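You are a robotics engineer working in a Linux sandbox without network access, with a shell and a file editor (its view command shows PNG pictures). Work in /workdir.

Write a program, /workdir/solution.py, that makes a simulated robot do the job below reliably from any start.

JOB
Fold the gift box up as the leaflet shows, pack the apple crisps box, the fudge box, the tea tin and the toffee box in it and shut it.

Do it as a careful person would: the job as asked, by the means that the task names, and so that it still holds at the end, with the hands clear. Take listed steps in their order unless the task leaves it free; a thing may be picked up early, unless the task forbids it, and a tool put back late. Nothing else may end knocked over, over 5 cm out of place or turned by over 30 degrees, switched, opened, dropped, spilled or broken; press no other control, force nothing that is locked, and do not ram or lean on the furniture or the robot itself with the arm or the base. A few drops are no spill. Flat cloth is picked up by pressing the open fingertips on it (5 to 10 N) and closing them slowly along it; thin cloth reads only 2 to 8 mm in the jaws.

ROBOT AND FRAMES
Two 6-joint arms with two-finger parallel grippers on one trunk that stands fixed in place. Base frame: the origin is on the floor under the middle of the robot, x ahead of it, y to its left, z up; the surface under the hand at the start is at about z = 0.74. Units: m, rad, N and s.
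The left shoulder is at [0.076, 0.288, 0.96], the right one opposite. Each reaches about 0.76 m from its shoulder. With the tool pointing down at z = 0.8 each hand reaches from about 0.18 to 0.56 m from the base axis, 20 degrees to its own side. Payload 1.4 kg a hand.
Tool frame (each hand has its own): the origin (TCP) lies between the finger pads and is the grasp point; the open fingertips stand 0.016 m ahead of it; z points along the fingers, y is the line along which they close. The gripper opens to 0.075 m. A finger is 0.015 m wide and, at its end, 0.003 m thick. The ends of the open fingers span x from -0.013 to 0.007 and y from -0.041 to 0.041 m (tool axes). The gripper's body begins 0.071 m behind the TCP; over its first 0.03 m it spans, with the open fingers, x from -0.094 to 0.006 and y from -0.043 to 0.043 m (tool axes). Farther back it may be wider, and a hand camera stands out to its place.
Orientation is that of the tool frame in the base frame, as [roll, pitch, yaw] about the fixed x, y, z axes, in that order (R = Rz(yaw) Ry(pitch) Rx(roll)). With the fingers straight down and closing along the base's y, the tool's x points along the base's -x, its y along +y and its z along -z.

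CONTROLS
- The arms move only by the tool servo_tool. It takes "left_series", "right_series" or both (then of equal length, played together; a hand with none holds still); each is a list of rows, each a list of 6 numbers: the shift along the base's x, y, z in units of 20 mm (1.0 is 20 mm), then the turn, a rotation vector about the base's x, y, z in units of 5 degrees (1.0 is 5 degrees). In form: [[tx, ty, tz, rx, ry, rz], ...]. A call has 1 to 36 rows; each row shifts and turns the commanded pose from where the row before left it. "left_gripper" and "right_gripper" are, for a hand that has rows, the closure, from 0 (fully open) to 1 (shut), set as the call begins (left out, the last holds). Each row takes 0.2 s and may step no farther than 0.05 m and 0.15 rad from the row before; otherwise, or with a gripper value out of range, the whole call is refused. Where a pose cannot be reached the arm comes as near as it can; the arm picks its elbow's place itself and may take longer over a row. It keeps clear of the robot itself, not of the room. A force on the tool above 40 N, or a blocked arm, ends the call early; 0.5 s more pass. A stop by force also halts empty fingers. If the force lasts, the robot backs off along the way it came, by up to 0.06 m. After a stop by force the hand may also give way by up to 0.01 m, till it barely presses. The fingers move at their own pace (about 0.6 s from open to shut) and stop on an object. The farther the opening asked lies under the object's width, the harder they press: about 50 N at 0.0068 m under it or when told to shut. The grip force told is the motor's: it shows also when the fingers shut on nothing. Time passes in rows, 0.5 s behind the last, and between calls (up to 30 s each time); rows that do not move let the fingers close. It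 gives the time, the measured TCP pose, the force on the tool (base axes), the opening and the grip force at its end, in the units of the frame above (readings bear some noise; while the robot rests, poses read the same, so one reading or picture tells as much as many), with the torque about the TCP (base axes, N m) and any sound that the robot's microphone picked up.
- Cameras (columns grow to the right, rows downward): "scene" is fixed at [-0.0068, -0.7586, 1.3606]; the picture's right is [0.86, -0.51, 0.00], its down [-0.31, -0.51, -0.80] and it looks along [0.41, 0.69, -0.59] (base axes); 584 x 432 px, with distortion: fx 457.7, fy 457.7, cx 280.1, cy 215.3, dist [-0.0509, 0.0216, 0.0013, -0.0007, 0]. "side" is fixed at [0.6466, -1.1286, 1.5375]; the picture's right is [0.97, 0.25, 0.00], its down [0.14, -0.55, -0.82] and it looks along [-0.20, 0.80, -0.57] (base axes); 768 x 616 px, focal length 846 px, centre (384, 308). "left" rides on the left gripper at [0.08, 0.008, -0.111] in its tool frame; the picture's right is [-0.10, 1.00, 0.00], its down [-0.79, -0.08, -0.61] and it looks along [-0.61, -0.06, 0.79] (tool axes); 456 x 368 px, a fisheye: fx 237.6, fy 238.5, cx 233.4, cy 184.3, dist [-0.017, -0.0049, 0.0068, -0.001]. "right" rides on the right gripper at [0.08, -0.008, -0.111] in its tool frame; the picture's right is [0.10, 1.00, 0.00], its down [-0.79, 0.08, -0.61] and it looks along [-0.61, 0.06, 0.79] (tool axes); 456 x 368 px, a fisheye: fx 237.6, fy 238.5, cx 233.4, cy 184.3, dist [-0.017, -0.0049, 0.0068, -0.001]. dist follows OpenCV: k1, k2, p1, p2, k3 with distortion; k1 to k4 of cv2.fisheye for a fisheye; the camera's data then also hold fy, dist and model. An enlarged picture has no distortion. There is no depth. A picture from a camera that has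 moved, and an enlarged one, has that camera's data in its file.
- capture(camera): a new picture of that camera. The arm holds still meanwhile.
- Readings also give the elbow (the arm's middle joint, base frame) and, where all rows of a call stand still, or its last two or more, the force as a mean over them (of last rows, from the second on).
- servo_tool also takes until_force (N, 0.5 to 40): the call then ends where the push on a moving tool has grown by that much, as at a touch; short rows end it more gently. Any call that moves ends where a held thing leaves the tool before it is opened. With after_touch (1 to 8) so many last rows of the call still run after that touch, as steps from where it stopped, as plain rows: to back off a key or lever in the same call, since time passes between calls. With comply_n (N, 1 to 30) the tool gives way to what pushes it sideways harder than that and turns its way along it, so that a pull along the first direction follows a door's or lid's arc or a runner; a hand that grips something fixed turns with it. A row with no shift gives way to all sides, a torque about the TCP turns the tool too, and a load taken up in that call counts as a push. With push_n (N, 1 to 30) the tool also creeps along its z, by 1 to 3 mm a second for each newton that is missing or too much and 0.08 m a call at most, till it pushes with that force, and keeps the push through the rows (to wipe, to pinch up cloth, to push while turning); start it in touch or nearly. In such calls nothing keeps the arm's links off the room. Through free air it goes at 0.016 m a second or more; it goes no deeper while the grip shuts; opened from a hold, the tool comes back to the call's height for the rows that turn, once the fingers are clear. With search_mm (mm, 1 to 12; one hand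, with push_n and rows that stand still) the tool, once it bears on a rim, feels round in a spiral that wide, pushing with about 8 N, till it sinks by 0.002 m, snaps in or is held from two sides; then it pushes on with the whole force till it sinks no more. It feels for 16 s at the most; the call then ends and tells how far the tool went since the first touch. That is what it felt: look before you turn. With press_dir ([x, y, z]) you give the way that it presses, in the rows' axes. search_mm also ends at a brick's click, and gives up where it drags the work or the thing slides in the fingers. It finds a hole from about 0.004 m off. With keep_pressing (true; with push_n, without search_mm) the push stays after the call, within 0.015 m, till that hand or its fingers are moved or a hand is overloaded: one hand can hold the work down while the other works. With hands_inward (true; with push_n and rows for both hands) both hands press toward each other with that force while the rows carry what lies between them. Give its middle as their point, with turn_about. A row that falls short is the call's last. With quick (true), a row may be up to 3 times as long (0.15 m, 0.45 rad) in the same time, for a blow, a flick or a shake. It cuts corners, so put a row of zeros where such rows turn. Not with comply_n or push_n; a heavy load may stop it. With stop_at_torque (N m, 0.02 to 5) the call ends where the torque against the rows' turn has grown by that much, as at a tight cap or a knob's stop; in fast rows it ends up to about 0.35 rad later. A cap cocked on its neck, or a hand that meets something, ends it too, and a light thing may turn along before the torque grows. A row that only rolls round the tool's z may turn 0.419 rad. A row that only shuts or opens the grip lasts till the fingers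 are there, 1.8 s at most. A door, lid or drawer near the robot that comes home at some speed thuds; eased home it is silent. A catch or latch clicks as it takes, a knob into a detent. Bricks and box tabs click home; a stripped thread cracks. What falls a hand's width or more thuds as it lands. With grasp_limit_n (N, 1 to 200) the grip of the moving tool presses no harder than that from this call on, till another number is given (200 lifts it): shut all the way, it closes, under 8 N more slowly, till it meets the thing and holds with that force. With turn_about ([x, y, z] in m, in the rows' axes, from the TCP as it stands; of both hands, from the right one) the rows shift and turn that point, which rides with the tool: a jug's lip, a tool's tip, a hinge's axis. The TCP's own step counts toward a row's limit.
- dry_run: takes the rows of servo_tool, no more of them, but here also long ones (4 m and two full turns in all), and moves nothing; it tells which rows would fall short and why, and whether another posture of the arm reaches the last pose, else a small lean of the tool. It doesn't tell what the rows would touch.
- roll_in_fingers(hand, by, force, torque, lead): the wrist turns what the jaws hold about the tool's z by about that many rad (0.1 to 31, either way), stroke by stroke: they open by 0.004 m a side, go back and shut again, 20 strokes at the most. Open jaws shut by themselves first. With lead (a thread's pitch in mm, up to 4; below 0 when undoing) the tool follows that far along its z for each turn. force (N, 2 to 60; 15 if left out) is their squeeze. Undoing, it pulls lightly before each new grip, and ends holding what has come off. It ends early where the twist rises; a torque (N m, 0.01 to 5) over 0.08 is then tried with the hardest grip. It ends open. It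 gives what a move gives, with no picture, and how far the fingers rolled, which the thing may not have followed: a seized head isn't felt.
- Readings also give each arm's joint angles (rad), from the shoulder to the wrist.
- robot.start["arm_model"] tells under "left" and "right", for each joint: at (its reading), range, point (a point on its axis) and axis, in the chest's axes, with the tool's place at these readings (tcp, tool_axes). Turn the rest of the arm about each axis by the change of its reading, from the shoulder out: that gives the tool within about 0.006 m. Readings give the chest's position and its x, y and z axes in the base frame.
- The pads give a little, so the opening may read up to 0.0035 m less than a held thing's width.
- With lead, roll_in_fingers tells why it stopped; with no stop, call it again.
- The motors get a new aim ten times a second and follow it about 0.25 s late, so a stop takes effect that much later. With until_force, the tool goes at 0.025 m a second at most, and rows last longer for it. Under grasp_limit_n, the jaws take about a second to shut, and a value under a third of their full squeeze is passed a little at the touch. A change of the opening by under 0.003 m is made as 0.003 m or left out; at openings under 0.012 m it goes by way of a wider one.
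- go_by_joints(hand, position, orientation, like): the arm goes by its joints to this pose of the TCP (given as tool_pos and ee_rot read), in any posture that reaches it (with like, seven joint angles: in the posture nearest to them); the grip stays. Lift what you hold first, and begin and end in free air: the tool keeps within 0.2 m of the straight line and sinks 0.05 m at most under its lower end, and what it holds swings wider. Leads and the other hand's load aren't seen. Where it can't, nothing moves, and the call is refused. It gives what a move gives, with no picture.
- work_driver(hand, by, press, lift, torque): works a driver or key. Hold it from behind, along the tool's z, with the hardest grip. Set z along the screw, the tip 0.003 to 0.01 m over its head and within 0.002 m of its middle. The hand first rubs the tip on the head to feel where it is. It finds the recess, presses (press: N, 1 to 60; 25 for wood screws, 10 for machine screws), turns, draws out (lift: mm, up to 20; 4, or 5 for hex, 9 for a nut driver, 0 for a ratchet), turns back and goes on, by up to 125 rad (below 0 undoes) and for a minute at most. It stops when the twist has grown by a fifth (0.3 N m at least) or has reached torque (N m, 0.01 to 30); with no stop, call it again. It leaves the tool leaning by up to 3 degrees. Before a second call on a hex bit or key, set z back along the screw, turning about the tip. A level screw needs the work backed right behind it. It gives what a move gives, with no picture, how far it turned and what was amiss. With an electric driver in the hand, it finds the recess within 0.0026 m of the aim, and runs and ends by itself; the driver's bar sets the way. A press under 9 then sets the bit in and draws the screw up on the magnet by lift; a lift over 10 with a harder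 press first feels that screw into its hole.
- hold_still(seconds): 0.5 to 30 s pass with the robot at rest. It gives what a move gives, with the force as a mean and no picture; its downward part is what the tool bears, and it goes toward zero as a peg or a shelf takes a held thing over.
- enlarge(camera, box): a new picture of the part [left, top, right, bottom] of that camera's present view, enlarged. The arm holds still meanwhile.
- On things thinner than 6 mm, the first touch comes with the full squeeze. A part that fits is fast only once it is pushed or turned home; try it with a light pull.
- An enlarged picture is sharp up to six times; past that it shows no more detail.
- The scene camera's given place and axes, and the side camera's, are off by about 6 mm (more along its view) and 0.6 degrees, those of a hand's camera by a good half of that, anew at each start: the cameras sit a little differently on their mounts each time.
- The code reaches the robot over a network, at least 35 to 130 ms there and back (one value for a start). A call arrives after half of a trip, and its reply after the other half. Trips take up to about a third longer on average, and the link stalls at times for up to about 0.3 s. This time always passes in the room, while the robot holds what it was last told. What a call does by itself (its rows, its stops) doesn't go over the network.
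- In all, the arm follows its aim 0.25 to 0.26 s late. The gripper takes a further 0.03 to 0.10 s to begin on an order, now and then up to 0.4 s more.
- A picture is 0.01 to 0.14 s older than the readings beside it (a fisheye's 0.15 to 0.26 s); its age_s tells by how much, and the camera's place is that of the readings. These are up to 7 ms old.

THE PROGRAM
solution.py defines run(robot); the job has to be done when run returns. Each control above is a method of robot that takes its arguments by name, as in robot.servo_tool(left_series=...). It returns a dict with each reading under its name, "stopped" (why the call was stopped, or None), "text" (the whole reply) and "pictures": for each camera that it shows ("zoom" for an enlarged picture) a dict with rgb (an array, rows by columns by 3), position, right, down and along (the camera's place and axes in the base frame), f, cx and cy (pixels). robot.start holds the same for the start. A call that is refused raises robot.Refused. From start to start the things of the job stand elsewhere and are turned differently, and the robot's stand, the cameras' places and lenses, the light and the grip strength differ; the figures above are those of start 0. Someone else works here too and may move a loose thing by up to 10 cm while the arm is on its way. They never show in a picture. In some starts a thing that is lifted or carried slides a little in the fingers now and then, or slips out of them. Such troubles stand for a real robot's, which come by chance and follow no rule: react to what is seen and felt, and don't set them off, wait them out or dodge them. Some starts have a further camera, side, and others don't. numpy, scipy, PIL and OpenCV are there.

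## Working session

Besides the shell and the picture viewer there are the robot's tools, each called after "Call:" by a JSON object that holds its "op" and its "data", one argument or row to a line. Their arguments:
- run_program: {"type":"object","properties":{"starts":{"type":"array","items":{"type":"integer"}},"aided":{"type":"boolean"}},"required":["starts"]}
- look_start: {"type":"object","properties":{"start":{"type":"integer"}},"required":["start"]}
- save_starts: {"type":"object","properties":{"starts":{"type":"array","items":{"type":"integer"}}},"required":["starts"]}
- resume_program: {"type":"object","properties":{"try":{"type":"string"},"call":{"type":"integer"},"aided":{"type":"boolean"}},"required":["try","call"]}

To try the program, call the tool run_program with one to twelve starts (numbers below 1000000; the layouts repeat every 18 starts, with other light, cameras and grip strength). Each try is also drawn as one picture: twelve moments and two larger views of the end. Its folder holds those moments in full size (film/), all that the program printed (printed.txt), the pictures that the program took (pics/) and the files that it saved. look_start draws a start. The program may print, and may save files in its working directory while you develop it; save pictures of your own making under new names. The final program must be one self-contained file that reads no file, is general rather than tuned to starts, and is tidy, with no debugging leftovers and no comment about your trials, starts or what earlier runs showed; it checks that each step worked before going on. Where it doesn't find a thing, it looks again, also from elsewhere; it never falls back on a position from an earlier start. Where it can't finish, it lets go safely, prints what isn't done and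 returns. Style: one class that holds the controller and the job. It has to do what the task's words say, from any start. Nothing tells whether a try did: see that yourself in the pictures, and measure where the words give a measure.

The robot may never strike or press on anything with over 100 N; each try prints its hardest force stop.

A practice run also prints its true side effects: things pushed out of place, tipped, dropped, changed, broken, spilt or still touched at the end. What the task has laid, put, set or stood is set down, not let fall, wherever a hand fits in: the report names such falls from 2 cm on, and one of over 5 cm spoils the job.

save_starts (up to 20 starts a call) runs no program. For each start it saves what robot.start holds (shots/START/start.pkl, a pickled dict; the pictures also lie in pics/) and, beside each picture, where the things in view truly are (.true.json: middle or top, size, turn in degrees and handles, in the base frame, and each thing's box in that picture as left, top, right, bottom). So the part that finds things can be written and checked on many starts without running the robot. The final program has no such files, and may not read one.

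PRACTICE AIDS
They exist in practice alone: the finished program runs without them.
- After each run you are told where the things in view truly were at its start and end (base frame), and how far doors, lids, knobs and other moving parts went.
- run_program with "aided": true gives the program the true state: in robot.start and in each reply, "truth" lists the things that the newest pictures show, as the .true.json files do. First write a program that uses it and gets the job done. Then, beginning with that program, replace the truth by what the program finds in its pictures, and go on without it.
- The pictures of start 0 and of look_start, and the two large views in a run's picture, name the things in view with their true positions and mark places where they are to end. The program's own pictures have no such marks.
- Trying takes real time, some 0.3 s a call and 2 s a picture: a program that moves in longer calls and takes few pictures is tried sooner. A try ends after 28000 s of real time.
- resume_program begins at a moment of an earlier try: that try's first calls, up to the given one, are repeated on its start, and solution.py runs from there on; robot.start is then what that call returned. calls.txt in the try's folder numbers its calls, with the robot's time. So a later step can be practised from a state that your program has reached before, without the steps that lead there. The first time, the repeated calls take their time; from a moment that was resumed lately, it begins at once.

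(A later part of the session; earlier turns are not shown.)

Call:
{"op": "resume_program", "data": {
  "try": "071_start0",
  "call": 345,
  "aided": true
}}

```text
start 0: the program ran to its end; ended at 556 s after 49 calls; force stops 0; side effects: gift box back is still touched; gift box left side is still touched; gift box left inner is still touched; picture: runs/073_start0/film.png
truly, at the start (base frame, m): gift box middle [0.342, -0.112, 0.741], turned -74.0 degrees; apple crisps box middle [0.467, 0.264, 0.755], turned 56.0 degrees; gift box inside top [0.346, -0.111, 0.743], turned -74.0 degrees; fudge box middle [0.469, 0.147, 0.753], turned 85.0 degrees; tea tin middle [0.338, -0.477, 0.756], turned -158.0 degrees; toffee box middle [0.572, -0.274, 0.752], turned 176.0 degrees; gift box left wall top middle [0.296, 0.052, 0.741], turned to 0.0 degrees (shut 90.0, open 0.0); gift box left inner wall middle [0.287, 0.085, 0.741], turned to 0.0 degrees (shut 90.0, open 0.0); gift box left outer wall middle [0.306, 0.018, 0.741], turned to 0.0 degrees (shut 90.0, open 0.0); gift box left back ear middle [0.396, 0.036, 0.741], turned to 0.0 degrees (shut 90.0, open 0.0); gift box left front ear middle [0.219, -0.014, 0.741], turned to -0.0 degrees (shut 90.0, open 0.0); gift box right front ear middle [0.287, -0.259, 0.741], turned to -0.0 degrees (shut 90.0, open 0.0); gift box right outer wall middle [0.378, -0.242, 0.741], turned to 0.0 degrees (shut 90.0, open 0.0); gift box left lid wing middle [0.489, 0.049, 0.741], turned to 0.0 degrees (shut 90.0, open 0.0); gift box right wall top middle [0.387, -0.275, 0.741], turned to 0.0 degrees (shut 90.0, open 0.0); gift box back wall middle [0.431, -0.087, 0.741], turned to -0.0 degrees (shut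 90.0, open 0.0)
truly, at the end (base frame, m): gift box middle [0.386, -0.038, 0.741], turned -81.0 degrees; apple crisps box middle [0.467, 0.264, 0.755], turned 56.0 degrees; gift box inside top [0.39, -0.038, 0.743], turned -81.0 degrees; fudge box middle [0.469, 0.147, 0.753], turned 85.0 degrees; tea tin middle [0.338, -0.477, 0.756], turned -158.0 degrees; toffee box middle [0.572, -0.274, 0.752], turned 176.0 degrees; gift box left inner wall middle [0.371, 0.057, 0.774], turned to 97.2 degrees (shut 90.0, open 0.0); gift box left outer wall middle [0.369, 0.063, 0.773], turned to 90.4 degrees (shut 90.0, open 0.0); gift box left front ear middle [0.337, 0.055, 0.771], turned to 89.9 degrees (shut 90.0, open 0.0); gift box right back ear middle [0.438, -0.133, 0.773], turned to 86.0 degrees (shut 90.0, open 0.0); gift box left wall top middle [0.37, 0.06, 0.805], turned to 83.2 degrees (shut 90.0, open 0.0); gift box left back ear middle [0.405, 0.066, 0.773], turned to 89.9 degrees (shut 90.0, open 0.0); gift box right outer wall middle [0.409, -0.172, 0.742], turned to 0.0 degrees (shut 90.0, open 0.0); gift box right lid wing middle [0.473, -0.141, 0.865], turned to -1.5 degrees (shut 90.0, open 0.0); gift box right front ear middle [0.37, -0.15, 0.771], turned to 74.0 degrees (shut 90.0, open 0.0); gift box back wall middle [0.448, -0.028, 0.773], turned to 87.7 degrees (shut 90.0, open 0.0)
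truly, parts that move: gift box left wall top turns from 90 (shut) to 0 (open) degrees: 0 at the start, 0 to 83.3 on the way, 83.2 at the end; gift box left inner wall turns from 90 (shut) to 0 (open) degrees: 0 at the start, 0 to 110.2 on the way, 97.2 at the end; gift box left outer wall turns from 90 (shut) to 0 (open) degrees: 0 at the start, 0 to 90.4 on the way, 90.4 at the end; gift box left back ear turns from 90 (shut) to 0 (open) degrees: 0 at the start, 0 to 89.9 on the way, 89.9 at the end; gift box left front ear turns from 90 (shut) to 0 (open) degrees: -0 at the start, -0 to 90 on the way, 89.9 at the end; gift box right front ear turns from 90 (shut) to 0 (open) degrees: -0 at the start, -0 to 91.2 on the way, 74 at the end; gift box right outer wall turns from 90 (shut) to 0 (open) degrees: 0 at the start, 0 to 0.6 on the way, 0 at the end; gift box left lid wing turns from 90 (shut) to 0 (open) degrees: 0 at the start, -1.4 to 0 on the way, -1.4 at the end
] 8.0 1
516.7 under liw=97 low=90 lwt=83 lfe=90 bw=89 fw=91 | box [0.383, -0.044, 0.75] 7.0 5
   op 0.0564 1.0 [ 0.384 -0.05   0.74 ]
520.2 36 liw=97 low=90 lwt=83 rbe=82 lfe=90 fw=91 | box [0.383, -0.044, 0.742] 7.0 0
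   op 0.056 0.1 [ 0.384 -0.05   0.74 ]
523.7 pinch liw=97 low=90 rfe=79 lwt=83 rbe=82 lfe=90 | box [0.383, -0.044, 0.742] 7.0 0
   op 0.0 36.8 [ 0.3832 -0.0443  0.74  ]
527.5 kink liw=97 low=90 rfe=79 lwt=83 rbe=82 lfe=90 lbe=90 | box [0.387, -0.038, 0.741] 10.0 0
   op 0.0 36.4 [ 0.3832 -0.0443  0.74  ]
531.0 free liw=97 low=90 lwt=83 rbe=82 lfe=90 bw=89 fw=91 lbe=90 | box [0.387, -0.038, 0.741] 10.0 0
   op 0.0524 0.1 [ 0.3819 -0.0401  0.74  ]
536.7 up liw=97 low=90 rfe=79 lwt=83 rbe=82 lfe=90 fw=91 | box [0.387, -0.038, 0.741] 10.0 0
   op 0.0404 0.0 [ 0.3819 -0.0401  0.74  ]
538.0 f110 liw=97 low=90 rfe=79 lwt=83 rbe=82 lfe=90 rlw=-2 fw=91 | box [0.387, -0.038, 0.741] 10.0 0
   op 0.04 0.1 [ 0.3819 -0.0401  0.74  ]
539.2 f130 liw=97 low=90 rfe=79 lwt=83 rbe=87 lfe=90 fw=91 | box [0.387, -0.038, 0.741] 10.0 0
   op 0.0404 0.1 [ 0.3819 -0.0401  0.74  ]
540.5 f150 liw=97 low=90 rfe=79 lwt=83 rbe=88 lfe=90 bw=88 | box [0.387, -0.038, 0.741] 10.0 0
   op 0.0324 0.1 [ 0.3819 -0.0401  0.74  ]
541.8 f162 liw=97 low=90 rfe=79 lwt=83 rbe=91 lfe=90 bw=88 | box [0.387, -0.038, 0.741] 10.0 0
   op 0.0252 0.0 [ 0.3819 -0.0401  0.74  ]
545.5 shut liw=97 low=90 rfe=79 lwt=83 rbe=96 lfe=90 bw=88 lbe=90 | box [0.387, -0.038, 0.741] 10.0 0
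   op 0.0084 0.2 [ 0.3819 -0.0401  0.74  ]
palm r cmd [ -46.4 -103.8   59.5] is [-11.7 -94.7  76.7] F [-1.1  0.   1.8]
547.1 5 liw=97 low=90 rfe=79 lwt=83 rbe=92 lfe=90 lbe=90 | box [0.387, -0.038, 0.741] 10.0 0
   op 0.0084 0.1 [ 0.3819 -0.0401  0.74  ]
palm r cmd [ -57.9 -108.    49.4] is [-21.7 -97.9  68.6] F [ 0.5 -0.2  1. ]
548.6 9 liw=97 low=90 rfe=78 lwt=83 rbe=87 lfe=90 lbe=90 | box [0.387, -0.038, 0.741] 10.0 0
   op 0.0084 0.1 [ 0.3819 -0.0401  0.74  ]
palm r cmd [ -70.3 -112.6   39.3] is [-23.5 -99.4  67.7] F [ 0.9 -0.4  4.9]
550.1 13 liw=97 low=90 rfe=77 lwt=83 rbe=86 lfe=90 lbe=90 | box [0.386, -0.038, 0.741] 10.0 0
   op 0.0084 0.0 [ 0.3819 -0.0401  0.74  ]
palm r cmd [ -76.4 -116.9   34.6] is [ -22.8 -102.5   67.6] F [1.5 0.9 3. ]
551.6 16 liw=97 low=90 rfe=75 lwt=83 rbe=85 lfe=90 lbe=90 | box [0.386, -0.038, 0.741] 9.0 0
   op 0.0084 0.1 [ 0.3819 -0.0401  0.74  ]
555.8 open liw=97 low=90 rfe=74 lwt=83 rbe=86 lfe=90 bw=88 lbe=90 | box [0.386, -0.038, 0.741] 9.0 0
   op 0.0296 0.0 [ 0.3819 -0.0401  0.74  ]
```

```bash
cd /workdir; head -40 runs/073_start0/printed.txt | cut -c1-220; grep -n "def " dev/job.py | tail -50
```

```text
510.5 one side liw=97 low=90 rfe=79 lwt=83 rbe=82 lfe=90 fw=91 | box [0.384, -0.049, 0.742] 8.0 1
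516.7 under liw=97 low=90 lwt=83 lfe=90 bw=89 fw=91 | box [0.383, -0.044, 0.75] 7.0 5
   op 0.0564 1.0 [ 0.384 -0.05   0.74 ]
520.2 36 liw=97 low=90 lwt=83 rbe=82 lfe=90 fw=91 | box [0.383, -0.044, 0.742] 7.0 0
   op 0.056 0.1 [ 0.384 -0.05   0.74 ]
523.7 pinch liw=97 low=90 rfe=79 lwt=83 rbe=82 lfe=90 | box [0.383, -0.044, 0.742] 7.0 0
   op 0.0 36.8 [ 0.3832 -0.0443  0.74  ]
527.5 kink liw=97 low=90 rfe=79 lwt=83 rbe=82 lfe=90 lbe=90 | box [0.387, -0.038, 0.741] 10.0 0
   op 0.0 36.4 [ 0.3832 -0.0443  0.74  ]
531.0 free liw=97 low=90 lwt=83 rbe=82 lfe=90 bw=89 fw=91 lbe=90 | box [0.387, -0.038, 0.741] 10.0 0
   op 0.0524 0.1 [ 0.3819 -0.0401  0.74  ]
536.7 up liw=97 low=90 rfe=79 lwt=83 rbe=82 lfe=90 fw=91 | box [0.387, -0.038, 0.741] 10.0 0
   op 0.0404 0.0 [ 0.3819 -0.0401  0.74  ]
538.0 f110 liw=97 low=90 rfe=79 lwt=83 rbe=82 lfe=90 rlw=-2 fw=91 | box [0.387, -0.038, 0.741] 10.0 0
   op 0.04 0.1 [ 0.3819 -0.0401  0.74  ]
539.2 f130 liw=97 low=90 rfe=79 lwt=83 rbe=87 lfe=90 fw=91 | box [0.387, -0.038, 0.741] 10.0 0
   op 0.0404 0.1 [ 0.3819 -0.0401  0.74  ]
540.5 f150 liw=97 low=90 rfe=79 lwt=83 rbe=88 lfe=90 bw=88 | box [0.387, -0.038, 0.741] 10.0 0
   op 0.0324 0.1 [ 0.3819 -0.0401  0.74  ]
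541.8 f162 liw=97 low=90 rfe=79 lwt=83 rbe=91 lfe=90 bw=88 | box [0.387, -0.038, 0.741] 10.0 0
   op 0.0252 0.0 [ 0.3819 -0.0401  0.74  ]
545.5 shut liw=97 low=90 rfe=79 lwt=83 rbe=96 lfe=90 bw=88 lbe=90 | box [0.387, -0.038, 0.741] 10.0 0
   op 0.0084 0.2 [ 0.3819 -0.0401  0.74  ]
palm r cmd [ -46.4 -103.8   59.5] is [-11.7 -94.7  76.7] F [-1.1  0.   1.8]
547.1 5 liw=97 low=90 rfe=79 lwt=83 rbe=92 lfe=90 lbe=90 | box [0.387, -0.038, 0.741] 10.0 0
   op 0.0084 0.1 [ 0.3819 -0.0401  0.74  ]
palm r cmd [ -57.9 -108.    49.4] is [-21.7 -97.9  68.6] F [ 0.5 -0.2  1. ]
548.6 9 liw=97 low=90 rfe=78 lwt=83 rbe=87 lfe=90 lbe=90 | box [0.387, -0.038, 0.741] 10.0 0
   op 0.0084 0.1 [ 0.3819 -0.0401  0.74  ]
palm r cmd [ -70.3 -112.6   39.3] is [-23.5 -99.4  67.7] F [ 0.9 -0.4  4.9]
550.1 13 liw=97 low=90 rfe=77 lwt=83 rbe=86 lfe=90 lbe=90 | box [0.386, -0.038, 0.741] 10.0 0
   op 0.0084 0.0 [ 0.3819 -0.0401  0.74  ]
palm r cmd [ -76.4 -116.9   34.6] is [ -22.8 -102.5   67.6] F [1.5 0.9 3. ]
551.6 16 liw=97 low=90 rfe=75 lwt=83 rbe=85 lfe=90 lbe=90 | box [0.386, -0.038, 0.741] 9.0 0
   op 0.0084 0.1 [ 0.3819 -0.0401  0.74  ]
555.8 open liw=97 low=90 rfe=74 lwt=83 rbe=86 lfe=90 bw=88 lbe=90 | box [0.386, -0.038, 0.741] 9.0 0
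   op 0.0296 0.0 [ 0.3819 -0.0401  0.74  ]
181:    def overfold(s,h,V,a0,M=0.25,l=25,r=45,body=112,side=-12):
184:        def W(a):
193:    def overfold(s,h,V,M=0.25,r=45,body=95,side=-15,gap=28):
202:    def stand_wall(s,h,a0=33,ear=80,l0=0,l1=-36,N=12,press=15,M=0.26):
210:    def ear_pose(s,h,a,lean,d=0,r=34,e=35):
212:    def take_ear(s,h,a,lean,ear=82):
215:    def swing(s,h,a1,press=4,M=0.25):
221:    def leave_ear(s,h):
223:    def sync(s,h):
226:    def roll(s,h,U=-5,back=-20,M=0.135,r=46,look=True):
228:        def W(p,l,gap,F): return s.push(h,V(p)+[U,0,0],R(l),V(F),pad(R(0),[0,-g,0],gap))
239:    def bear(s,h,pose,F,M=(0,0,0),at=MID):
241:    def turned(s,pose,point,axis,a):
243:    def roll(s,h,U=-5,back=-20,M=0.135,r=46,look=True):
245:        def W(p,l,gap,F): return s.push(h,V(p)+[U,0,0],R(l),V(F),pad(R(0),[0,-g,0],gap))
260:    def wall_pose(s,h,p,l,gap=0,F=(0,0),U=-5,back=-20):
262:    def raise_side(s,h):
270:    def clamp(s,h,lean=-32):
276:    def roll(s,h,M=0.135,r=46,look=True):
285:def ev(a): return np.array([cos(a),sin(a)])
287:    def seat(s,h,lean=-32):
294:    def clamp(s,h,lean=-32):
298:    def roll(s,h,M=0.135,r=46,look=True,seat=True):
309:    def angles(s,tag):
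312:    def clamp(s,h,lean=-36,N=12):
320:    def settle(s,h,P,R,tol=0.7,tries=3):
326:    def clamp(s,h,lean=-30,N=20,Z=24):
339:    def seat(s,h,lean=-30,N=20):
346:    def roll(s,h,M=0.14,r0=23):
359:    def home(s,h):
367:    def tuck_ear(s,h,a0=-45,e=38,z=42,lean=15):
375:    def press_ears(s,h,lean=20):
380:    def leave_ears(s,h,lean=20):
382:    def clamp(s,h,lean=-30):
385:    def tuck_ear(s,h,a0=-45,e=38,z=46,lean=22):
393:    def press_ears(s,h,lean=18):
398:    def leave_ears(s,h,lean=18):
400:    def clamp(s,h,lean=-30,N=14):
404:    def seat_front(s,h,fw=82):
412:    def kink(s,h,a0=38,top=110,U=-10,back=-18,d=-1):
414:        def W(a,f,d,N=0,M=0):
424:    def roll(s,h,M=0.15,r0=25,a0=28,s0=55):
436:    def kink(s,h,a0=36,top=128,U=8,back=-18,d=-1):
438:        def W(a,f,d,N=0,M=0):
447:    def roll(s,h,M=0.15,r0=30,a0=28,s0=68):
460:    def follow(s,o):
464:    def side(s,h,U=-20,back=-18,top=113):
467:        def W(p,lean,y=0,F=(0,0),M=0,U=U,back=back):
492:    def hold_side(s,h):
495:    def let_go(s,h):
```

```bash
cd /workdir; cat dev/lib.py; cat dev/e59.py
```

```text
import numpy as np, cv2, pickle
from scipy.spatial.transform import Rotation as Rot
np.set_printoptions(precision=4,suppress=True,linewidth=200)
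UP=np.array([0,0,1.0]); rad=np.radians; deg=np.degrees
def unit(v):
    v=np.asarray(v,float); return v/np.linalg.norm(v)
def rot(axis,a): return Rot.from_rotvec(unit(axis)*a).as_matrix()
def rvec(R): return Rot.from_matrix(R).as_rotvec()
def orient(z,x):
    z=unit(z); x=unit(np.asarray(x,float)-z*np.dot(x,z)); return np.stack([x,np.cross(z,x),z],1)
def down(yaw): return orient(-UP,[-np.cos(yaw),-np.sin(yaw),0])
def wrap(a): return (a+np.pi)%(2*np.pi)-np.pi
LO=np.array([-2.58,-1.535,0.0,-1.294,-1.535,-2.059]); HI=np.array([2.58,2.059,2.81,1.776,1.535,2.059])
class Arm:
    """closed-form model in own angles: heading, shoulder (from vertical), elbow bend, wrist pitch, wrist yaw, roll"""
    L1,L2,L3=0.264,0.2523,0.074
    W=np.array([-0.0444,0,-0.166])
    def __init__(s,name):
        s.name=name; s.sg=1 if name=='left' else -1
        s.base=np.array([0.06,0.3*s.sg,0.96]); s.x=np.zeros(18); s.tamed=0
    K=np.array([80,80,80,10,10,10.])
    def jac(s,q,at):
        pts,ax,p,R=s.frames(q); c=p+R@at
        return np.array([np.r_[np.cross(a,c-b),a] for a,b in zip(ax,pts)]).T
    def loaded(s,pose,F,at):
        q=s.ik(*pose)[0]; return s.fk(q+s.jac(q,at)[:3].T@F/s.K)
    def true(s,p,R):
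        p,R=s.fk(s.ik(p,R)[0]+s.x[:6]); B=Rot.from_rotvec(s.x[9:12]).as_matrix()
        return s.base+B@(p-s.base)+s.x[6:9],B@R
    def read(s,p,R):
        B=Rot.from_rotvec(s.x[9:12]).as_matrix()
        q,m=s.ik(s.base+B.T@(p-s.x[6:9]-s.base),B.T@R)
        return s.fk(q-s.x[:6])
    def frames(s,q):
        Rh=rot(UP,q[0]); Y=[0,1,0]
        p2=s.base+Rh[:,0]*0.02
        p3=p2+Rh@rot(Y,q[1])@UP*s.L1
        p4=p3+Rh@rot(Y,q[1]+q[2])@UP*s.L2
        R4=Rh@rot(Y,q[1]+q[2]+q[3]); w=p4+R4[:,2]*s.L3
        R5=R4@rot([1,0,0],q[4]); R=R5@rot(UP,q[5])
        return [s.base,p2,p3,p4,w,w],[UP,Rh[:,1],Rh[:,1],Rh[:,1],R4[:,0],R5[:,2]],w-R@s.W,R
    def fk(s,q): return s.frames(q)[2:]
    def ik(s,p,R):
        w=p+R@s.W-s.base; h=np.arctan2(w[1],w[0]); Q=rot(UP,-h)@R; z=Q[:,2]
        q5=-np.arcsin(np.clip(z[1],-1,1)); t=np.arctan2(z[0],z[2])%(2*np.pi)
        M=(rot([0,1,0],t)@rot([1,0,0],q5)).T@Q; q6=np.arctan2(M[1,0],M[0,0])
        a=np.hypot(w[0],w[1])-0.02-s.L3*np.sin(t); b=w[2]-s.L3*np.cos(t); d=np.hypot(a,b)
        c=(d*d-s.L1**2-s.L2**2)/(2*s.L1*s.L2); q3=np.arccos(np.clip(c,-1,1))
        q2=np.arctan2(a,b)-np.arctan2(s.L2*np.sin(q3),s.L1+s.L2*np.cos(q3))
        q=np.array([h,q2,q3,wrap(t-q2-q3),q5,q6])
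        m=min(np.min(q-LO),np.min(HI-q),(s.L1+s.L2-d)*10)
        s.room=np.r_[q-LO,HI-q,(s.L1+s.L2-d)*10]
        return q,m
    HULL=np.array([[x,y,z] for x,ys,z in((.102,.026,-.1),(.102,.026,-.14),(-.095,.062,-.06),(.007,.062,-.06),(0,.04,.016)) for y in(-ys,ys)])
    def slack(s,p,R):
        B=Rot.from_rotvec(s.x[9:12]).as_matrix(); q=s.ik(s.base+B.T@(p-s.x[6:9]-s.base),B.T@R)[0]-s.x[:6]; far=s.room[-1]
        p,R=s.fk(q); c=p+s.HULL@R.T
        return np.r_[q-LO-0.04,HI-q-0.04,far-0.04,10*np.maximum(c[:,0]-0.195,c[:,2]-0.86)]
    def tame(s,p,R):
        tip=p+R[:,2]*0.016; R0=R
        for _ in range(90):
            g=s.slack(tip-R[:,2]*0.016,R); side=unit(np.cross(UP,tip-s.base))
            if min(g[2],g[9],g[12])<0: w=-side
            elif min(g[5],g[11])<0: w=R[:,2]*(1 if g[5]<0 else -1)
            elif g[13:].min()<0: w=np.array([0,1,0])
            elif min(g[3],g[8])<0: w=side
            else: break
            R=rot(w,0.012)@R
        s.tamed=max(s.tamed,deg(np.linalg.norm(rvec(R@R0.T))))
        return tip-R[:,2]*0.016,R
class Base:
    def __init__(s,robot,cal={}):
        s.robot=robot; s.r=robot.start; s.arm={h:Arm(h) for h in('left','right')}
        for h in cal: s.arm[h].x=np.array(cal[h])
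        s.cmd={h:s.meas(h) for h in s.arm}; s.T={}; s.log=[]; s.cams=dict(robot.start.get('pictures',{}))
    def meas(s,h): return s.arm[h].true(np.array(s.r[h+'_tool_pos'],float),Rot.from_euler('xyz',s.r[h+'_ee_rot']).as_matrix())
    def frame(s,x,y,yaw): s.o=np.array([x,y,0.74]); s.Q=rot(UP,yaw); s.yaw=yaw
    def pose(s,tip,R,at=(0,0,16)):
        R=s.Q@R; return s.o+s.Q@np.array(tip,float)/1000-R@np.array(at,float)/1000,R
    def push(s,h,tip,R,F,at=(0,0,16)): return s.arm[h].loaded(s.pose(tip,R,at),s.Q@np.array(F,float),np.array(at)/1000)
    def dump(s): pickle.dump(s.log,open('log.pkl','wb'))
    def tip(s,h,at=(0,0,16),cmd=False):
        p,R=s.cmd[h] if cmd else s.meas(h); return np.round(s.Q.T@(p+R@np.array(at,float)/1000-s.o)*1000,1)
    def tell(s,tag,h,at=(0,0,16)): print(tag,h[0],'cmd',s.tip(h,at,True),'is',s.tip(h,at),'F',np.round(s.Q.T@s.force(h),1))
    def see(s,tip,size=0.3,cam='side',parts=()):
        s.zoom(cam,s.o+s.Q@np.array(tip,float)/1000,size)
        now={k:t['now'] for k,t in s.T.items() if 'now' in t and t['clock']==s.r['clock'] and abs(t['now'])>1}
        b=s.T['gift box']; print('   t',s.r['clock'],now,'box',b['centre'],b['yaw'],b['tilt'])
    def force(s,h): return np.array(s.r.get(h+'_mean force',s.r[h+'_wrist_force']))
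    def play(s,paths,grip={},**kw):
        for h in paths:
            A=s.arm[h]; out=[s.cmd[h]]; A.tamed=0
            for b in paths[h]: out+=s.line(out[-1],A.tame(*b),0.045,0.14)
            paths[h]=out[1:]
            if A.tamed>8: print('tamed',h,s.r['clock'],round(A.tamed))
        n=max(len(v) for v in paths.values())
        paths={h:list(v)+[v[-1]]*(n-len(v)) for h,v in paths.items()}
        for i in range(0,n,36):
            a=dict(kw)
            for h,v in paths.items():
                p,R=s.arm[h].read(*s.cmd[h]); rows=[]
                for b in v[i:i+36]:
                    p1,R1=s.arm[h].read(*b)
                    rows.append([float(x) for x in np.r_[(p1-p)/0.02,deg(rvec(R1@R.T))/5]]); p,R=p1,R1
                a[h+'_series']=rows; s.cmd[h]=b
                if h in grip and i==0: a[h+'_gripper']=float(grip[h])
            s.r=s.robot.servo_tool(**a)
            s.log.append(dict(r={k:v for k,v in s.r.items() if k not in('text','pictures')},cmd={h:s.arm[h].read(*s.cmd[h]) for h in s.arm}))
            odd=[l for l in s.r['text'].split('\n') if l and not l.startswith(('clock','left_','right_','chest','left joints','right joints'))]
            if odd: print('TEXT',s.r['clock'],odd)
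            for h in paths:
                if h+' hand out of reach' in s.r['text']: s.cmd[h]=s.meas(h)
            if s.r['stopped']:
                print('STOP',s.r['clock'],s.r['stopped'])
                for h in paths: s.cmd[h]=s.meas(h)
                return False
        return True
    def line(s,a,b,step=0.02,turn=0.12):
        rv=rvec(b[1]@a[1].T); n=int(max(1,np.ceil(np.linalg.norm(b[0]-a[0])/step),np.ceil(np.linalg.norm(rv)/turn)))
        return [(a[0]+(b[0]-a[0])*k/n,Rot.from_rotvec(rv*k/n).as_matrix()@a[1]) for k in range(1,n+1)]
    def sweep(s,h,a,b,step=0.035):
        A=s.arm[h]; a=A.tame(*a); b=A.tame(*b); q0,_=A.ik(*a); q1,m=A.ik(*b)
        n=int(max(1,np.ceil(np.linalg.norm(b[0]-a[0])/step)))
        while True:
            out=[(a[0]+(b[0]-a[0])*k/n,A.fk(q0+(q1-q0)*k/n)[1]) for k in range(1,n)]+[b]
            if max(np.linalg.norm(rvec(y[1]@x[1].T)) for x,y in zip([a]+out,out))<0.14: return out
            n+=1
    def go(s,h,p,R=None,step=0.02,grip=None,**kw):
        R=s.cmd[h][1] if R is None else R
        return s.play({h:s.line(s.cmd[h],(np.array(p,float),R),step)},{} if grip is None else {h:grip},**kw)
    def travel(s,h,p,R,grip=None):
        return s.play({h:s.sweep(h,s.cmd[h],(np.array(p,float),R))},{} if grip is None else {h:grip})
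    def via(s,h,pts,step=0.01,grip=None,**kw):
        path=[]; a=s.cmd[h]
        for p in pts:
            b=p if isinstance(p,tuple) else (np.array(p,float),a[1])
            path+=s.line(a,b,step); a=b
        return s.play({h:path},{} if grip is None else {h:grip},**kw)
    def grip(s,h,g,n=4,**kw): return s.play({h:[s.cmd[h]]*n},{h:g},**kw)
    def note(s,r):
        s.r={**s.r,**r}
        for t in r.get('truth') or []: s.T[t['name'].replace('gift box ','')]=dict(t,clock=s.r['clock'])
    def snap(s,cam):
        s.note(s.robot.capture(camera=cam)); return s.r['pictures'][cam]
    def zoom(s,cam,P,size):
        if cam not in s.cams: s.cams[cam]=s.snap(cam)
        c=s.cams[cam]
        d=np.array(P)-c['position']; z=d@c['along']; H,W=c['rgb'].shape[:2]
        x=c['cx']+c['f']*(d@c['right'])/z; y=c['cy']+c['f']*(d@c['down'])/z; w=c['f']*size/z/2; hh=w*H/W
        s.note(s.robot.enlarge(camera=cam,box=[int(max(0,x-w)),int(max(0,y-hh)),int(min(W,x+w)),int(min(H,y+hh))])); return s.r['pictures']['zoom']
    def park(s,h):
        return np.array([0.22,0.45*s.arm[h].sg,0.98]),down(0.6*s.arm[h].sg)
CAL0={'right':[*rad([-0.25,0.33,0.89,1.38,-0.94,1.51]),0.01116,-0.00166,-0.00012,*rad([-0.02,-0.61,-0.25])]+[0]*6,
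'left':[*rad([0.56,0.14,0.31,-5.78,2.52,0.33]),-0.02405,0.00182,0.00172,*rad([0.2,-0.62,0.56])]+[0]*6}
def tool(body,lean_to=0,lean=0):
    """box-frame orientation: body side toward azimuth body; the tool's top leans by lean toward azimuth lean_to (deg)"""
    a=rad(lean_to); return rot([-np.sin(a),np.cos(a),0],rad(lean))@down(rad(body))
def run(robot,cal=CAL0):
    s=Job(robot,cal); s.resume(.383,-.051,6.7); s.hold_side('left'); s.let_go('right'); s.look('one side'); s.reframe(); s.dump(); s.side('right'); s.dump()
```

```bash
cd /workdir; sed -n 1,60p dev/job.py; echo ......; sed -n 260,270p dev/job.py; sed -n 383,411p dev/job.py; sed -n 458,500p dev/job.py
```

```text
def sin(a): return np.sin(rad(a))
def cos(a): return np.cos(rad(a))
MID=np.array([0,0,16.]); OTHER={'left':'right','right':'left'}; SIDE={'left':1,'right':-1}
def tilt(body,back=0,side=0):
    """body side toward azimuth body; top leaned toward the lid by back, then toward +v by side (deg)"""
    return rot([1,0,0],rad(-side))@rot([0,1,0],rad(back))@down(rad(body))
def pad(R,toward,gap=75):
    """tip of the finger that lies toward a direction"""
    return np.array([0,np.sign(R[:,1]@toward)*gap/2,16])
class Job(Base):
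    def resume(s,x,y,yaw):
        s.frame(x,y,rad(yaw)); s.note(s.robot.start)
        for h,(p,R) in CMD.items(): s.cmd[h]=s.arm[h].true(np.array(p),np.array(R))
        s.log.append(dict(r=dict(clock=s.r['clock']),cmd={h:s.arm[h].read(*s.cmd[h]) for h in s.arm}))
    def look(s,tag='',at=(0,0,30),size=0.35):
        if type(s.robot).__name__=='Sim': s.robot.show(tag); s.robot.shot(); return
        s.zoom('side',s.o+s.Q@np.array(at,float)/1000,size); b=s.T['gift box']; ab=lambda n:''.join(w[0] for w in n.split()) if n!='lid' else n
        print(s.r['clock'],tag,' '.join(f"{ab(k)}={t['now']:.0f}" for k,t in s.T.items() if 'now' in t and t['clock']==s.r['clock'] and abs(t['now'])>2),'| box',b['centre'],b['yaw']+90,b['tilt'])
    def reframe(s):
        if type(s.robot).__name__=='Sim': s.note(s.robot.read())
        else: s.zoom('side',s.o,0.3)
        b=s.T['gift box']; s.frame(*b['centre'][:2],rad(b['yaw']+90))
    def above(s,h,tip,R,at=MID,clear=60,grip=None):
        p,Rw=s.pose(tip,R,at); a=s.cmd[h]; b=(p+UP*clear/1000,Rw); path=[]
        if a[0][2]<b[0][2]: a=(np.r_[a[0][:2],b[0][2]],a[1]); path+=s.line(s.cmd[h],a,0.03)
        c=(np.r_[b[0][:2],a[0][2]],Rw); path+=s.sweep(h,a,c)
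        if c[0][2]>b[0][2]: path+=s.line(c,b,0.03)
        s.play({h:path},{} if grip is None else {h:grip})
    def away(s,h,up=60):
        g=SIDE[h]; a=s.cmd[h]; b=(np.r_[a[0][:2],max(a[0][2],min(0.93,a[0][2]+up/1000))],a[1]); s.play({h:s.line(a,b)+s.sweep(h,b,(np.array([0.33,0.33*g,0.93]),down(0)))})
    def hold(s,h,tip,R,F=(0,0,-15),clear=90):
        s.above(h,tip,R,grip=1,clear=clear); s.via(h,[s.pose(np.add(tip,[0,0,10]),R)]+[s.pose(tip,R)]*2+[s.push(h,tip,R,F)]*3,step=0.015,grasp_limit_n=200)
    def unhold(s,h,tip,R,up=90):
        s.via(h,[s.pose(tip,R)]*2+[s.pose(np.add(tip,[0,0,up]),R)],step=0.015)
    def hold_wall(s,h,a0=44,press=15,a1=92,l0=0,l1=None,N=200,e=0):
        """pinch the back ear, raise the back wall by it and press it on the base"""
        g=SIDE[h]
        def at(a): return np.array([61.5+28*cos(a)-30*sin(a),(100+e)*g,1.5+28*sin(a)+30*cos(a)])
        def R(a): return tilt(0,back=l0-(a-a0) if l1 is None else max(l1,l0-(a-a0)),side=-g*1.5*(a-a0)/(a1-a0))
        s.above(h,at(a0),R(a0),grip=0.45); s.via(h,[s.pose(at(a0),R(a0))]*3); s.grip(h,1,n=6,grasp_limit_n=N); s.look('pinched')
        s.play({h:[s.push(h,at(a),R(a),[0,0,-min(4,(a-a0)/4) if press else 0]) for a in np.linspace(a0,a1,int(a1-a0)//3)]+[s.push(h,at(a1),R(a1),[0,0,-f]) for f in np.linspace(5,press,6) if press]}); s.look('held')
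        s.ear=(at,R)
    def drop_wall(s,h,a1,a2):
        at,R=s.ear; s.via(h,[s.pose(at(a),R(a)) for a in np.linspace(a1,a2,8)]); s.grip(h,0.5); s.via(h,[s.pose(at(a2)+70*UP-R(a2)[:,2]*20,R(a2))],step=0.02)
    def drag(s,x,y,yaw):
        H={h:(np.array([0,60*g,4]),tilt(0,back=-14,side=10*g)) for h,g in SIDE.items()}
        for h in H: s.above(h,*H[h],grip=1,clear=90)
        s.play({h:s.line(s.cmd[h],s.pose(*H[h]))+[s.pose(*H[h])]+[s.push(h,*H[h],[0,0,-4])]*2 for h in H})
        a=np.array([*s.o[:2],s.yaw]); b=np.array([x,y,rad(yaw)]); n=int(np.linalg.norm((b-a)*[1,1,.1])/0.008)+2; paths={h:[] for h in H}; last=None
        for t in np.linspace(0,1,n):
            s.frame(*(a+(b-a)*t))
            for h in H:
                w=(b-a)[2]*np.cross(UP,s.Q@H[h][0]/1000)+np.r_[(b-a)[:2],0]; paths[h].append(s.push(h,*H[h],s.Q.T@unit(w)*2-4*UP))
        s.play(paths); s.play({h:[s.pose(*H[h])]*2+s.line(s.pose(*H[h]),s.pose(H[h][0]+90*UP,H[h][1])) for h in H})
    def front_ear(s,h,top=150):
        g=SIDE[h]; P=lambda a,z=38:np.array([-61.5+30*sin(a),g*(100+30*cos(a)),z]); R=lambda a:tilt(g*(90-max(a,6)))
        s.above(h,P(0)-[14,0,0],R(0),grip=0.1); s.via(h,[s.pose(P(0)-[14,0,0],R(0))]*2); s.via(h,[s.pose(P(0)-[d,0,0],R(0)) for d in(12,8,4,0,0,0,0)],grip=1,grasp_limit_n=25)
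        s.via(h,[s.pose(P(a),R(a)) for a in range(5,top+1,5)]+[s.pose(P(top),R(top))]*2); s.look('ear')
        s.via(h,[s.pose(P(a),R(a)) for a in range(top,84,-6)]); s.grip(h,0.65,n=2); s.via(h,[s.pose(P(85,90),R(85))],step=0.02); s.look('ear')
    def crease(s,h,hinge,out,length,top,R,r=42,N=5,gap=11,k=1,jaw=45):
......
    def wall_pose(s,h,p,l,gap=0,F=(0,0),U=-5,back=-20):
        g=SIDE[h]; R=tilt(0,back=back,side=l*g); return s.push(h,[U,p[0]*g,p[1]],R,[0,F[0]*g,F[1]],pad(tilt(0),[0,-g,0],gap))
    def raise_side(s,h):
        g=SIDE[h]; o=OTHER[h]; W=lambda *a:s.wall_pose(h,*a); H=s.meas(o); T=lambda a:s.bear(o,s.turned(H,[0,-105*g,0],[g,0,0],a),[0,0,-10],[g*a*0.02,0,0])
        E=lambda a:np.array([103,1.5])+130.5*ev(a)+3*ev(a-90)-20*ev(max(a,45)); lean=lambda a:np.interp(a,[48,74],[55,35])
        s.above(h,[-5,256*g,14],tilt(0,-20,55*g),grip=1,clear=70); s.play({o:[T(a) for a in(0,2,4,6,7,7)],h:s.line(s.cmd[h],W([256,14],55))})
        s.via(h,[W([217,14],55)],step=0.012); s.look('under')
        s.play({o:[T(a) for a in(6,5,4,3,2,1,0)],h:[W(E(a),55,0,ev(a+90)*(a-12)/7) for a in np.linspace(13,20,7)]}); s.look('level')
        s.via(h,[W(E(a),lean(a),0,1.4*ev(a+90)) for a in(*range(24,95,5),94)],step=0.015); s.tell('94',h); s.look('raised')
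        s.via(h,[W(E(a),35) for a in(80,65,50)]+[W(E(40)+[40,0],35),W(E(40)+[50,50],35)],step=0.025); s.look('free')
    def clamp(s,h,lean=-32):
        g=SIDE[h]; R=tilt(0,back=lean); P=np.array([5,100*g,18.]); s.via(h,[s.pose(s.tip(h),R)]*2,step=0.02); s.grip(h,0.7,n=1); s.via(h,[s.pose(P+[0,2*g,0],R)]*2+[s.pose(P,R)]); s.grip(h,1,n=3,grasp_limit_n=200)
        s.via(h,[s.push(h,P,R,[0,0,-8])]*2); s.tell('clamp',h); print(s.r[h+'_opening'])
    def tuck_ear(s,h,a0=-45,e=38,z=46,lean=22):
        g=SIDE[h]; R=tilt(-90*g,side=lean*g); at=lambda gap:pad(R,[1,0,0],gap)+[-9,0,0]
        W=lambda a,gap,f=1.0:s.push(h,[-65+e*sin(a)-4*cos(a)*(a<90),g*(100+e*cos(a)),z],R,f*np.array([cos(a),-g*sin(a),0])*(a<125),at(gap))
        P=s.Q.T@(W(a0,45,0)[0]-s.o)*1000; s.above(h,P,R,at=np.zeros(3),grip=0.4,clear=45)
        s.via(h,[W(a0,45,0)]*2+[W(a,45) for a in np.arange(a0+10,106,10)],step=0.015); s.look('swept')
        s.via(h,[W(120,34),W(130,34)],grip=1-34/75); s.look('130')
        s.via(h,[W(150,18),W(178,3),W(178,3)],grip=1,grasp_limit_n=200); s.look('shut'); print(s.r[h+'_opening'])
        p,Q=W(130,34,0); s.via(h,[(p,Q),(p+0.02*UP,Q),(p+0.05*UP,Q)],grip=1-34/75,step=0.015); s.look('free')
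    def press_ears(s,h,lean=18):
        g=SIDE[h]; R=lambda t:tilt(-90*g,back=t,side=lean*g); A=pad(R(0),[-1,0,0],77.5); B=pad(R(0),[1,0,0],77.5); P=lambda u,z=61.5:np.array([u,100*g,z])
        s.above(h,P(-60,66),R(-5),A,grip=0,clear=25)
        s.via(h,[s.pose(P(-60,64),R(-5),A)]*2+[s.push(h,P(-60,63),R(-5),[0,0,-4],A)]+[s.push(h,P(u),R(-5),[1.5,0,-5],A) for u in(-53,-46,-39,-39)],step=0.015); s.tell('dragged',h,A); s.look('dragged')
        s.via(h,[s.push2(h,P(-39),R(0),A,[([0,0,-8*f],A),([0,0,-11*f],B)]) for f in(0.6,1,1)],step=0.015); s.tell('A',h,A); s.tell('B',h,B); s.look('pressed')
    def leave_ears(s,h,lean=18):
        g=SIDE[h]; R=tilt(-90*g,side=lean*g); s.via(h,[s.pose([0,100*g,60],R)]*2+[s.pose([-10,115*g,110],R)],step=0.02)
    def clamp(s,h,lean=-30,N=14):
        g=SIDE[h]; R=tilt(0,back=lean); P=np.array([-0.5,100*g,13.])
        s.via(h,[s.pose(P+[0,2*g,0],R)]*2+[s.pose(P,R)],grip=0.7); s.grip(h,1,n=5,grasp_limit_n=N)
        s.via(h,[s.push(h,P,R,[0,0,-5])]*2); s.tell('clamp',h); print(s.r[h+'_opening'],s.r[h+'_grip_force'])
    def seat_front(s,h,fw=82):
        g=SIDE[h]; R=tilt(0,back=-32); P=np.array([-61.5-32*cos(fw)+34*sin(fw),100*g,1.5+32*sin(fw)+34*cos(fw)])
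        s.via(h,[s.pose(s.tip(h),tilt(0,back=-36))]*2,step=0.02); s.grip(h,0.7,n=1); s.via(h,[s.pose(P,R)]*2,step=0.012); s.grip(h,1,n=3,grasp_limit_n=200); H=s.pose(P,R); s.look('front ear')
        for a,f,M in((6,4,0.2),(92-fw,6,0.45),(94-fw,8,0.7)):
            s.via(h,[s.bear(h,s.turned(H,[-61.5,0,1.5],[0,1,0],a),[0,0,-f],[0,M,0])]*3); s.tell('turn',h); s.look(a); print([s.T[k]['centre'] for k in('right back ear','right front ear')],s.tip(OTHER[h]))
        o=OTHER[h]; s.grip(o,1,n=2,grasp_limit_n=200); s.via(o,[s.push(o,s.tip(o),tilt(0,back=-30),[0,0,-10])]*2)
        T=s.turned(H,[-61.5,0,1.5],[0,1,0],92-fw); s.via(h,[T]*2,step=0.02); s.grip(h,0.7,n=1); s.via(h,[(T[0]+0.07*UP,T[1])],step=0.02)
class Job(Job):
        s.grip(h,0.6,n=4); L('open')
class Job(Job):
    def follow(s,o):
        p=s.meas(o); p=p[0]+p[1][:,2]*0.016
        if o in s.anchor: s.o=s.o+np.r_[(p-s.anchor[o])[:2],0]
        s.anchor={o:p}
    def side(s,h,U=-20,back=-18,top=113):
        g=SIDE[h]; o=OTHER[h]; H=s.meas(o); s.anchor={}; s.follow(o); L=lambda t:(s.look(t,(0,120*g,30),0.3),print('   op',s.r[h+'_opening'],s.r[h+'_grip_force'],np.round(s.o,4)))
        T=lambda a:s.bear(o,s.turned(H,[0,-105*g,0],[g,0,0],a),[0,0,-10],[g*a*0.02,0,0]); hinge=np.array([103,1.5])
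        def W(p,lean,y=0,F=(0,0),M=0,U=U,back=back):
            at=np.array([6,y*np.sign(tilt(0)[1,1])*g,16.]); return s.bear(h,s.pose([U,p[0]*g,p[1]],tilt(0,back,lean*g),at),[0,F[0]*g,F[1]],[M*g,0,0],at)
        E=lambda a:hinge+130.5*ev(a)+2*ev(a-90)-20*ev(36)
        p,R=W([258,12],54,28); s.above(h,s.Q.T@(p-s.o)*1000,s.Q.T@R,np.zeros(3),grip=1-56/75,clear=70)
        s.play({o:[T(a) for a in(0,2,4,6,7,7)],h:s.line(s.cmd[h],W([258,12],54,28))}); s.via(h,[W([217,12],54,28)],step=0.012); L('under')
        s.play({o:[T(a) for a in(6,5,4,3,2,1,0)],h:[W(E(a),54,28,ev(a+90)*(a-12)/7) for a in np.linspace(13,20,7)]})
        s.via(h,[W(E(a),54,28,1.4*ev(a+90)) for a in(24,28,32,36)],step=0.015); L('36'); s.follow(o)
        K=lambda a,f,d,N=0,M=0,y=0:W(hinge+63.3*ev(a)+d*ev(f),90-f,y,(0,-N),M)
        s.via(h,[K(36,36,30,0,0,11),K(36,36,-1,0,0,4),K(36,36,-1,0,0,0)],step=0.012,grip=1-20/75); s.grip(h,1,n=3,grasp_limit_n=200); L('pinch')
        way=((32,50,1),(26,62,2),(20,72,3),(14,82,3),(8,90,3),(3,96,4),(0,103,6),(0,top,8),(0,top,8))
        s.via(h,[K(a,f,1.5,N,0.3) for a,f,N in way],step=0.012); L('kink')
        s.via(h,[K(3,top-12,2,2),K(10,88,2),K(15,78,2)],step=0.012); s.follow(o); s.via(h,[K(15,78,2),K(15,78,80)],grip=0.3,step=0.02); L('free')
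        r0=30; a0=15; s0=55; C=lambda a,f,d=2.5:hinge+63.3*ev(a)+r0*ev(a+f)+d*ev(a+f-90); V=lambda p,l,gap,F=(0,0):W(p,l,-gap/2,F,U=-12,back=-20)
        P=C(a0,s0,20); s.via(h,[V(P+[10,50],35,40),V(P,35,40)],step=0.02,grip=1-40/75)
        s.via(h,[V(C(a,s0+20),35,40,2.5*ev(a+s0+100)*min(1,(a-a0+10)/30)) for a in range(a0-7,87,6)],step=0.015); L('up'); s.follow(o)
        B=lambda f,r:np.array([96.2,64.8])+r*ev(90+f)+2.5*ev(f)
        for f,r,l,F in((110,28,30,(0,-4)),(130,35,22,(0,-3.5)),(150,43,10,(0,-3)),(162,46,2,(0,-1))):
            p=B(f,r); gap=(104.5-p[0])/cos(l); s.via(h,[V(p,l,gap,F)]*2,grip=1-gap/75,step=0.015) or s.via(h,[V(p,l,gap,F)]*2); L('f%d'%f)
        s.follow(o); palm=np.array([6,0,-67.]); R=tilt(0,back=-47); P=np.array([28,99.7*g,24.]); Q=P+R@(palm-MID)
        s.via(h,[s.pose(P-[0,7*g,0],R)]*2)
        s.via(h,[s.pose(P-[0,3*g,0],R)]+[s.pose(P,R)]*5,grip=1-8.4/75) or s.via(h,[s.pose(P,R)]*3,grip=1-8.4/75); L('shut')
        for f,z in((5,69),(9,68),(13,67),(16,66)):
            s.via(h,[s.push(h,[Q[0],Q[1],z],tilt(0,back=-47-max(0,f-10)*0.6),[1,0,-f],palm)]*3); t=s.r['text']; s.tell('palm',h,palm); L(f)
            if 'click' in t: break
        s.via(h,[s.pose(P,R)]*3); s.grip(h,0.6); L('open')
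    def hold_side(s,h):
        g=SIDE[h]; R=tilt(0,back=-30); P=np.array([-2,99.7*g,22.])
        s.via(h,[s.pose(P+8*UP,R),s.pose(P,R),s.pose(P,R)],grip=0.6); s.grip(h,1,n=4,grasp_limit_n=200); s.via(h,[s.push(h,s.tip(h),R,[0,0,-8])]*2)
    def let_go(s,h):
        P=s.tip(h); R=tilt(0,back=-30); s.via(h,[s.pose(P,R)]*2); s.grip(h,0.6,n=2); s.via(h,[s.pose(P+[-10,0,70],R)],step=0.02)
```

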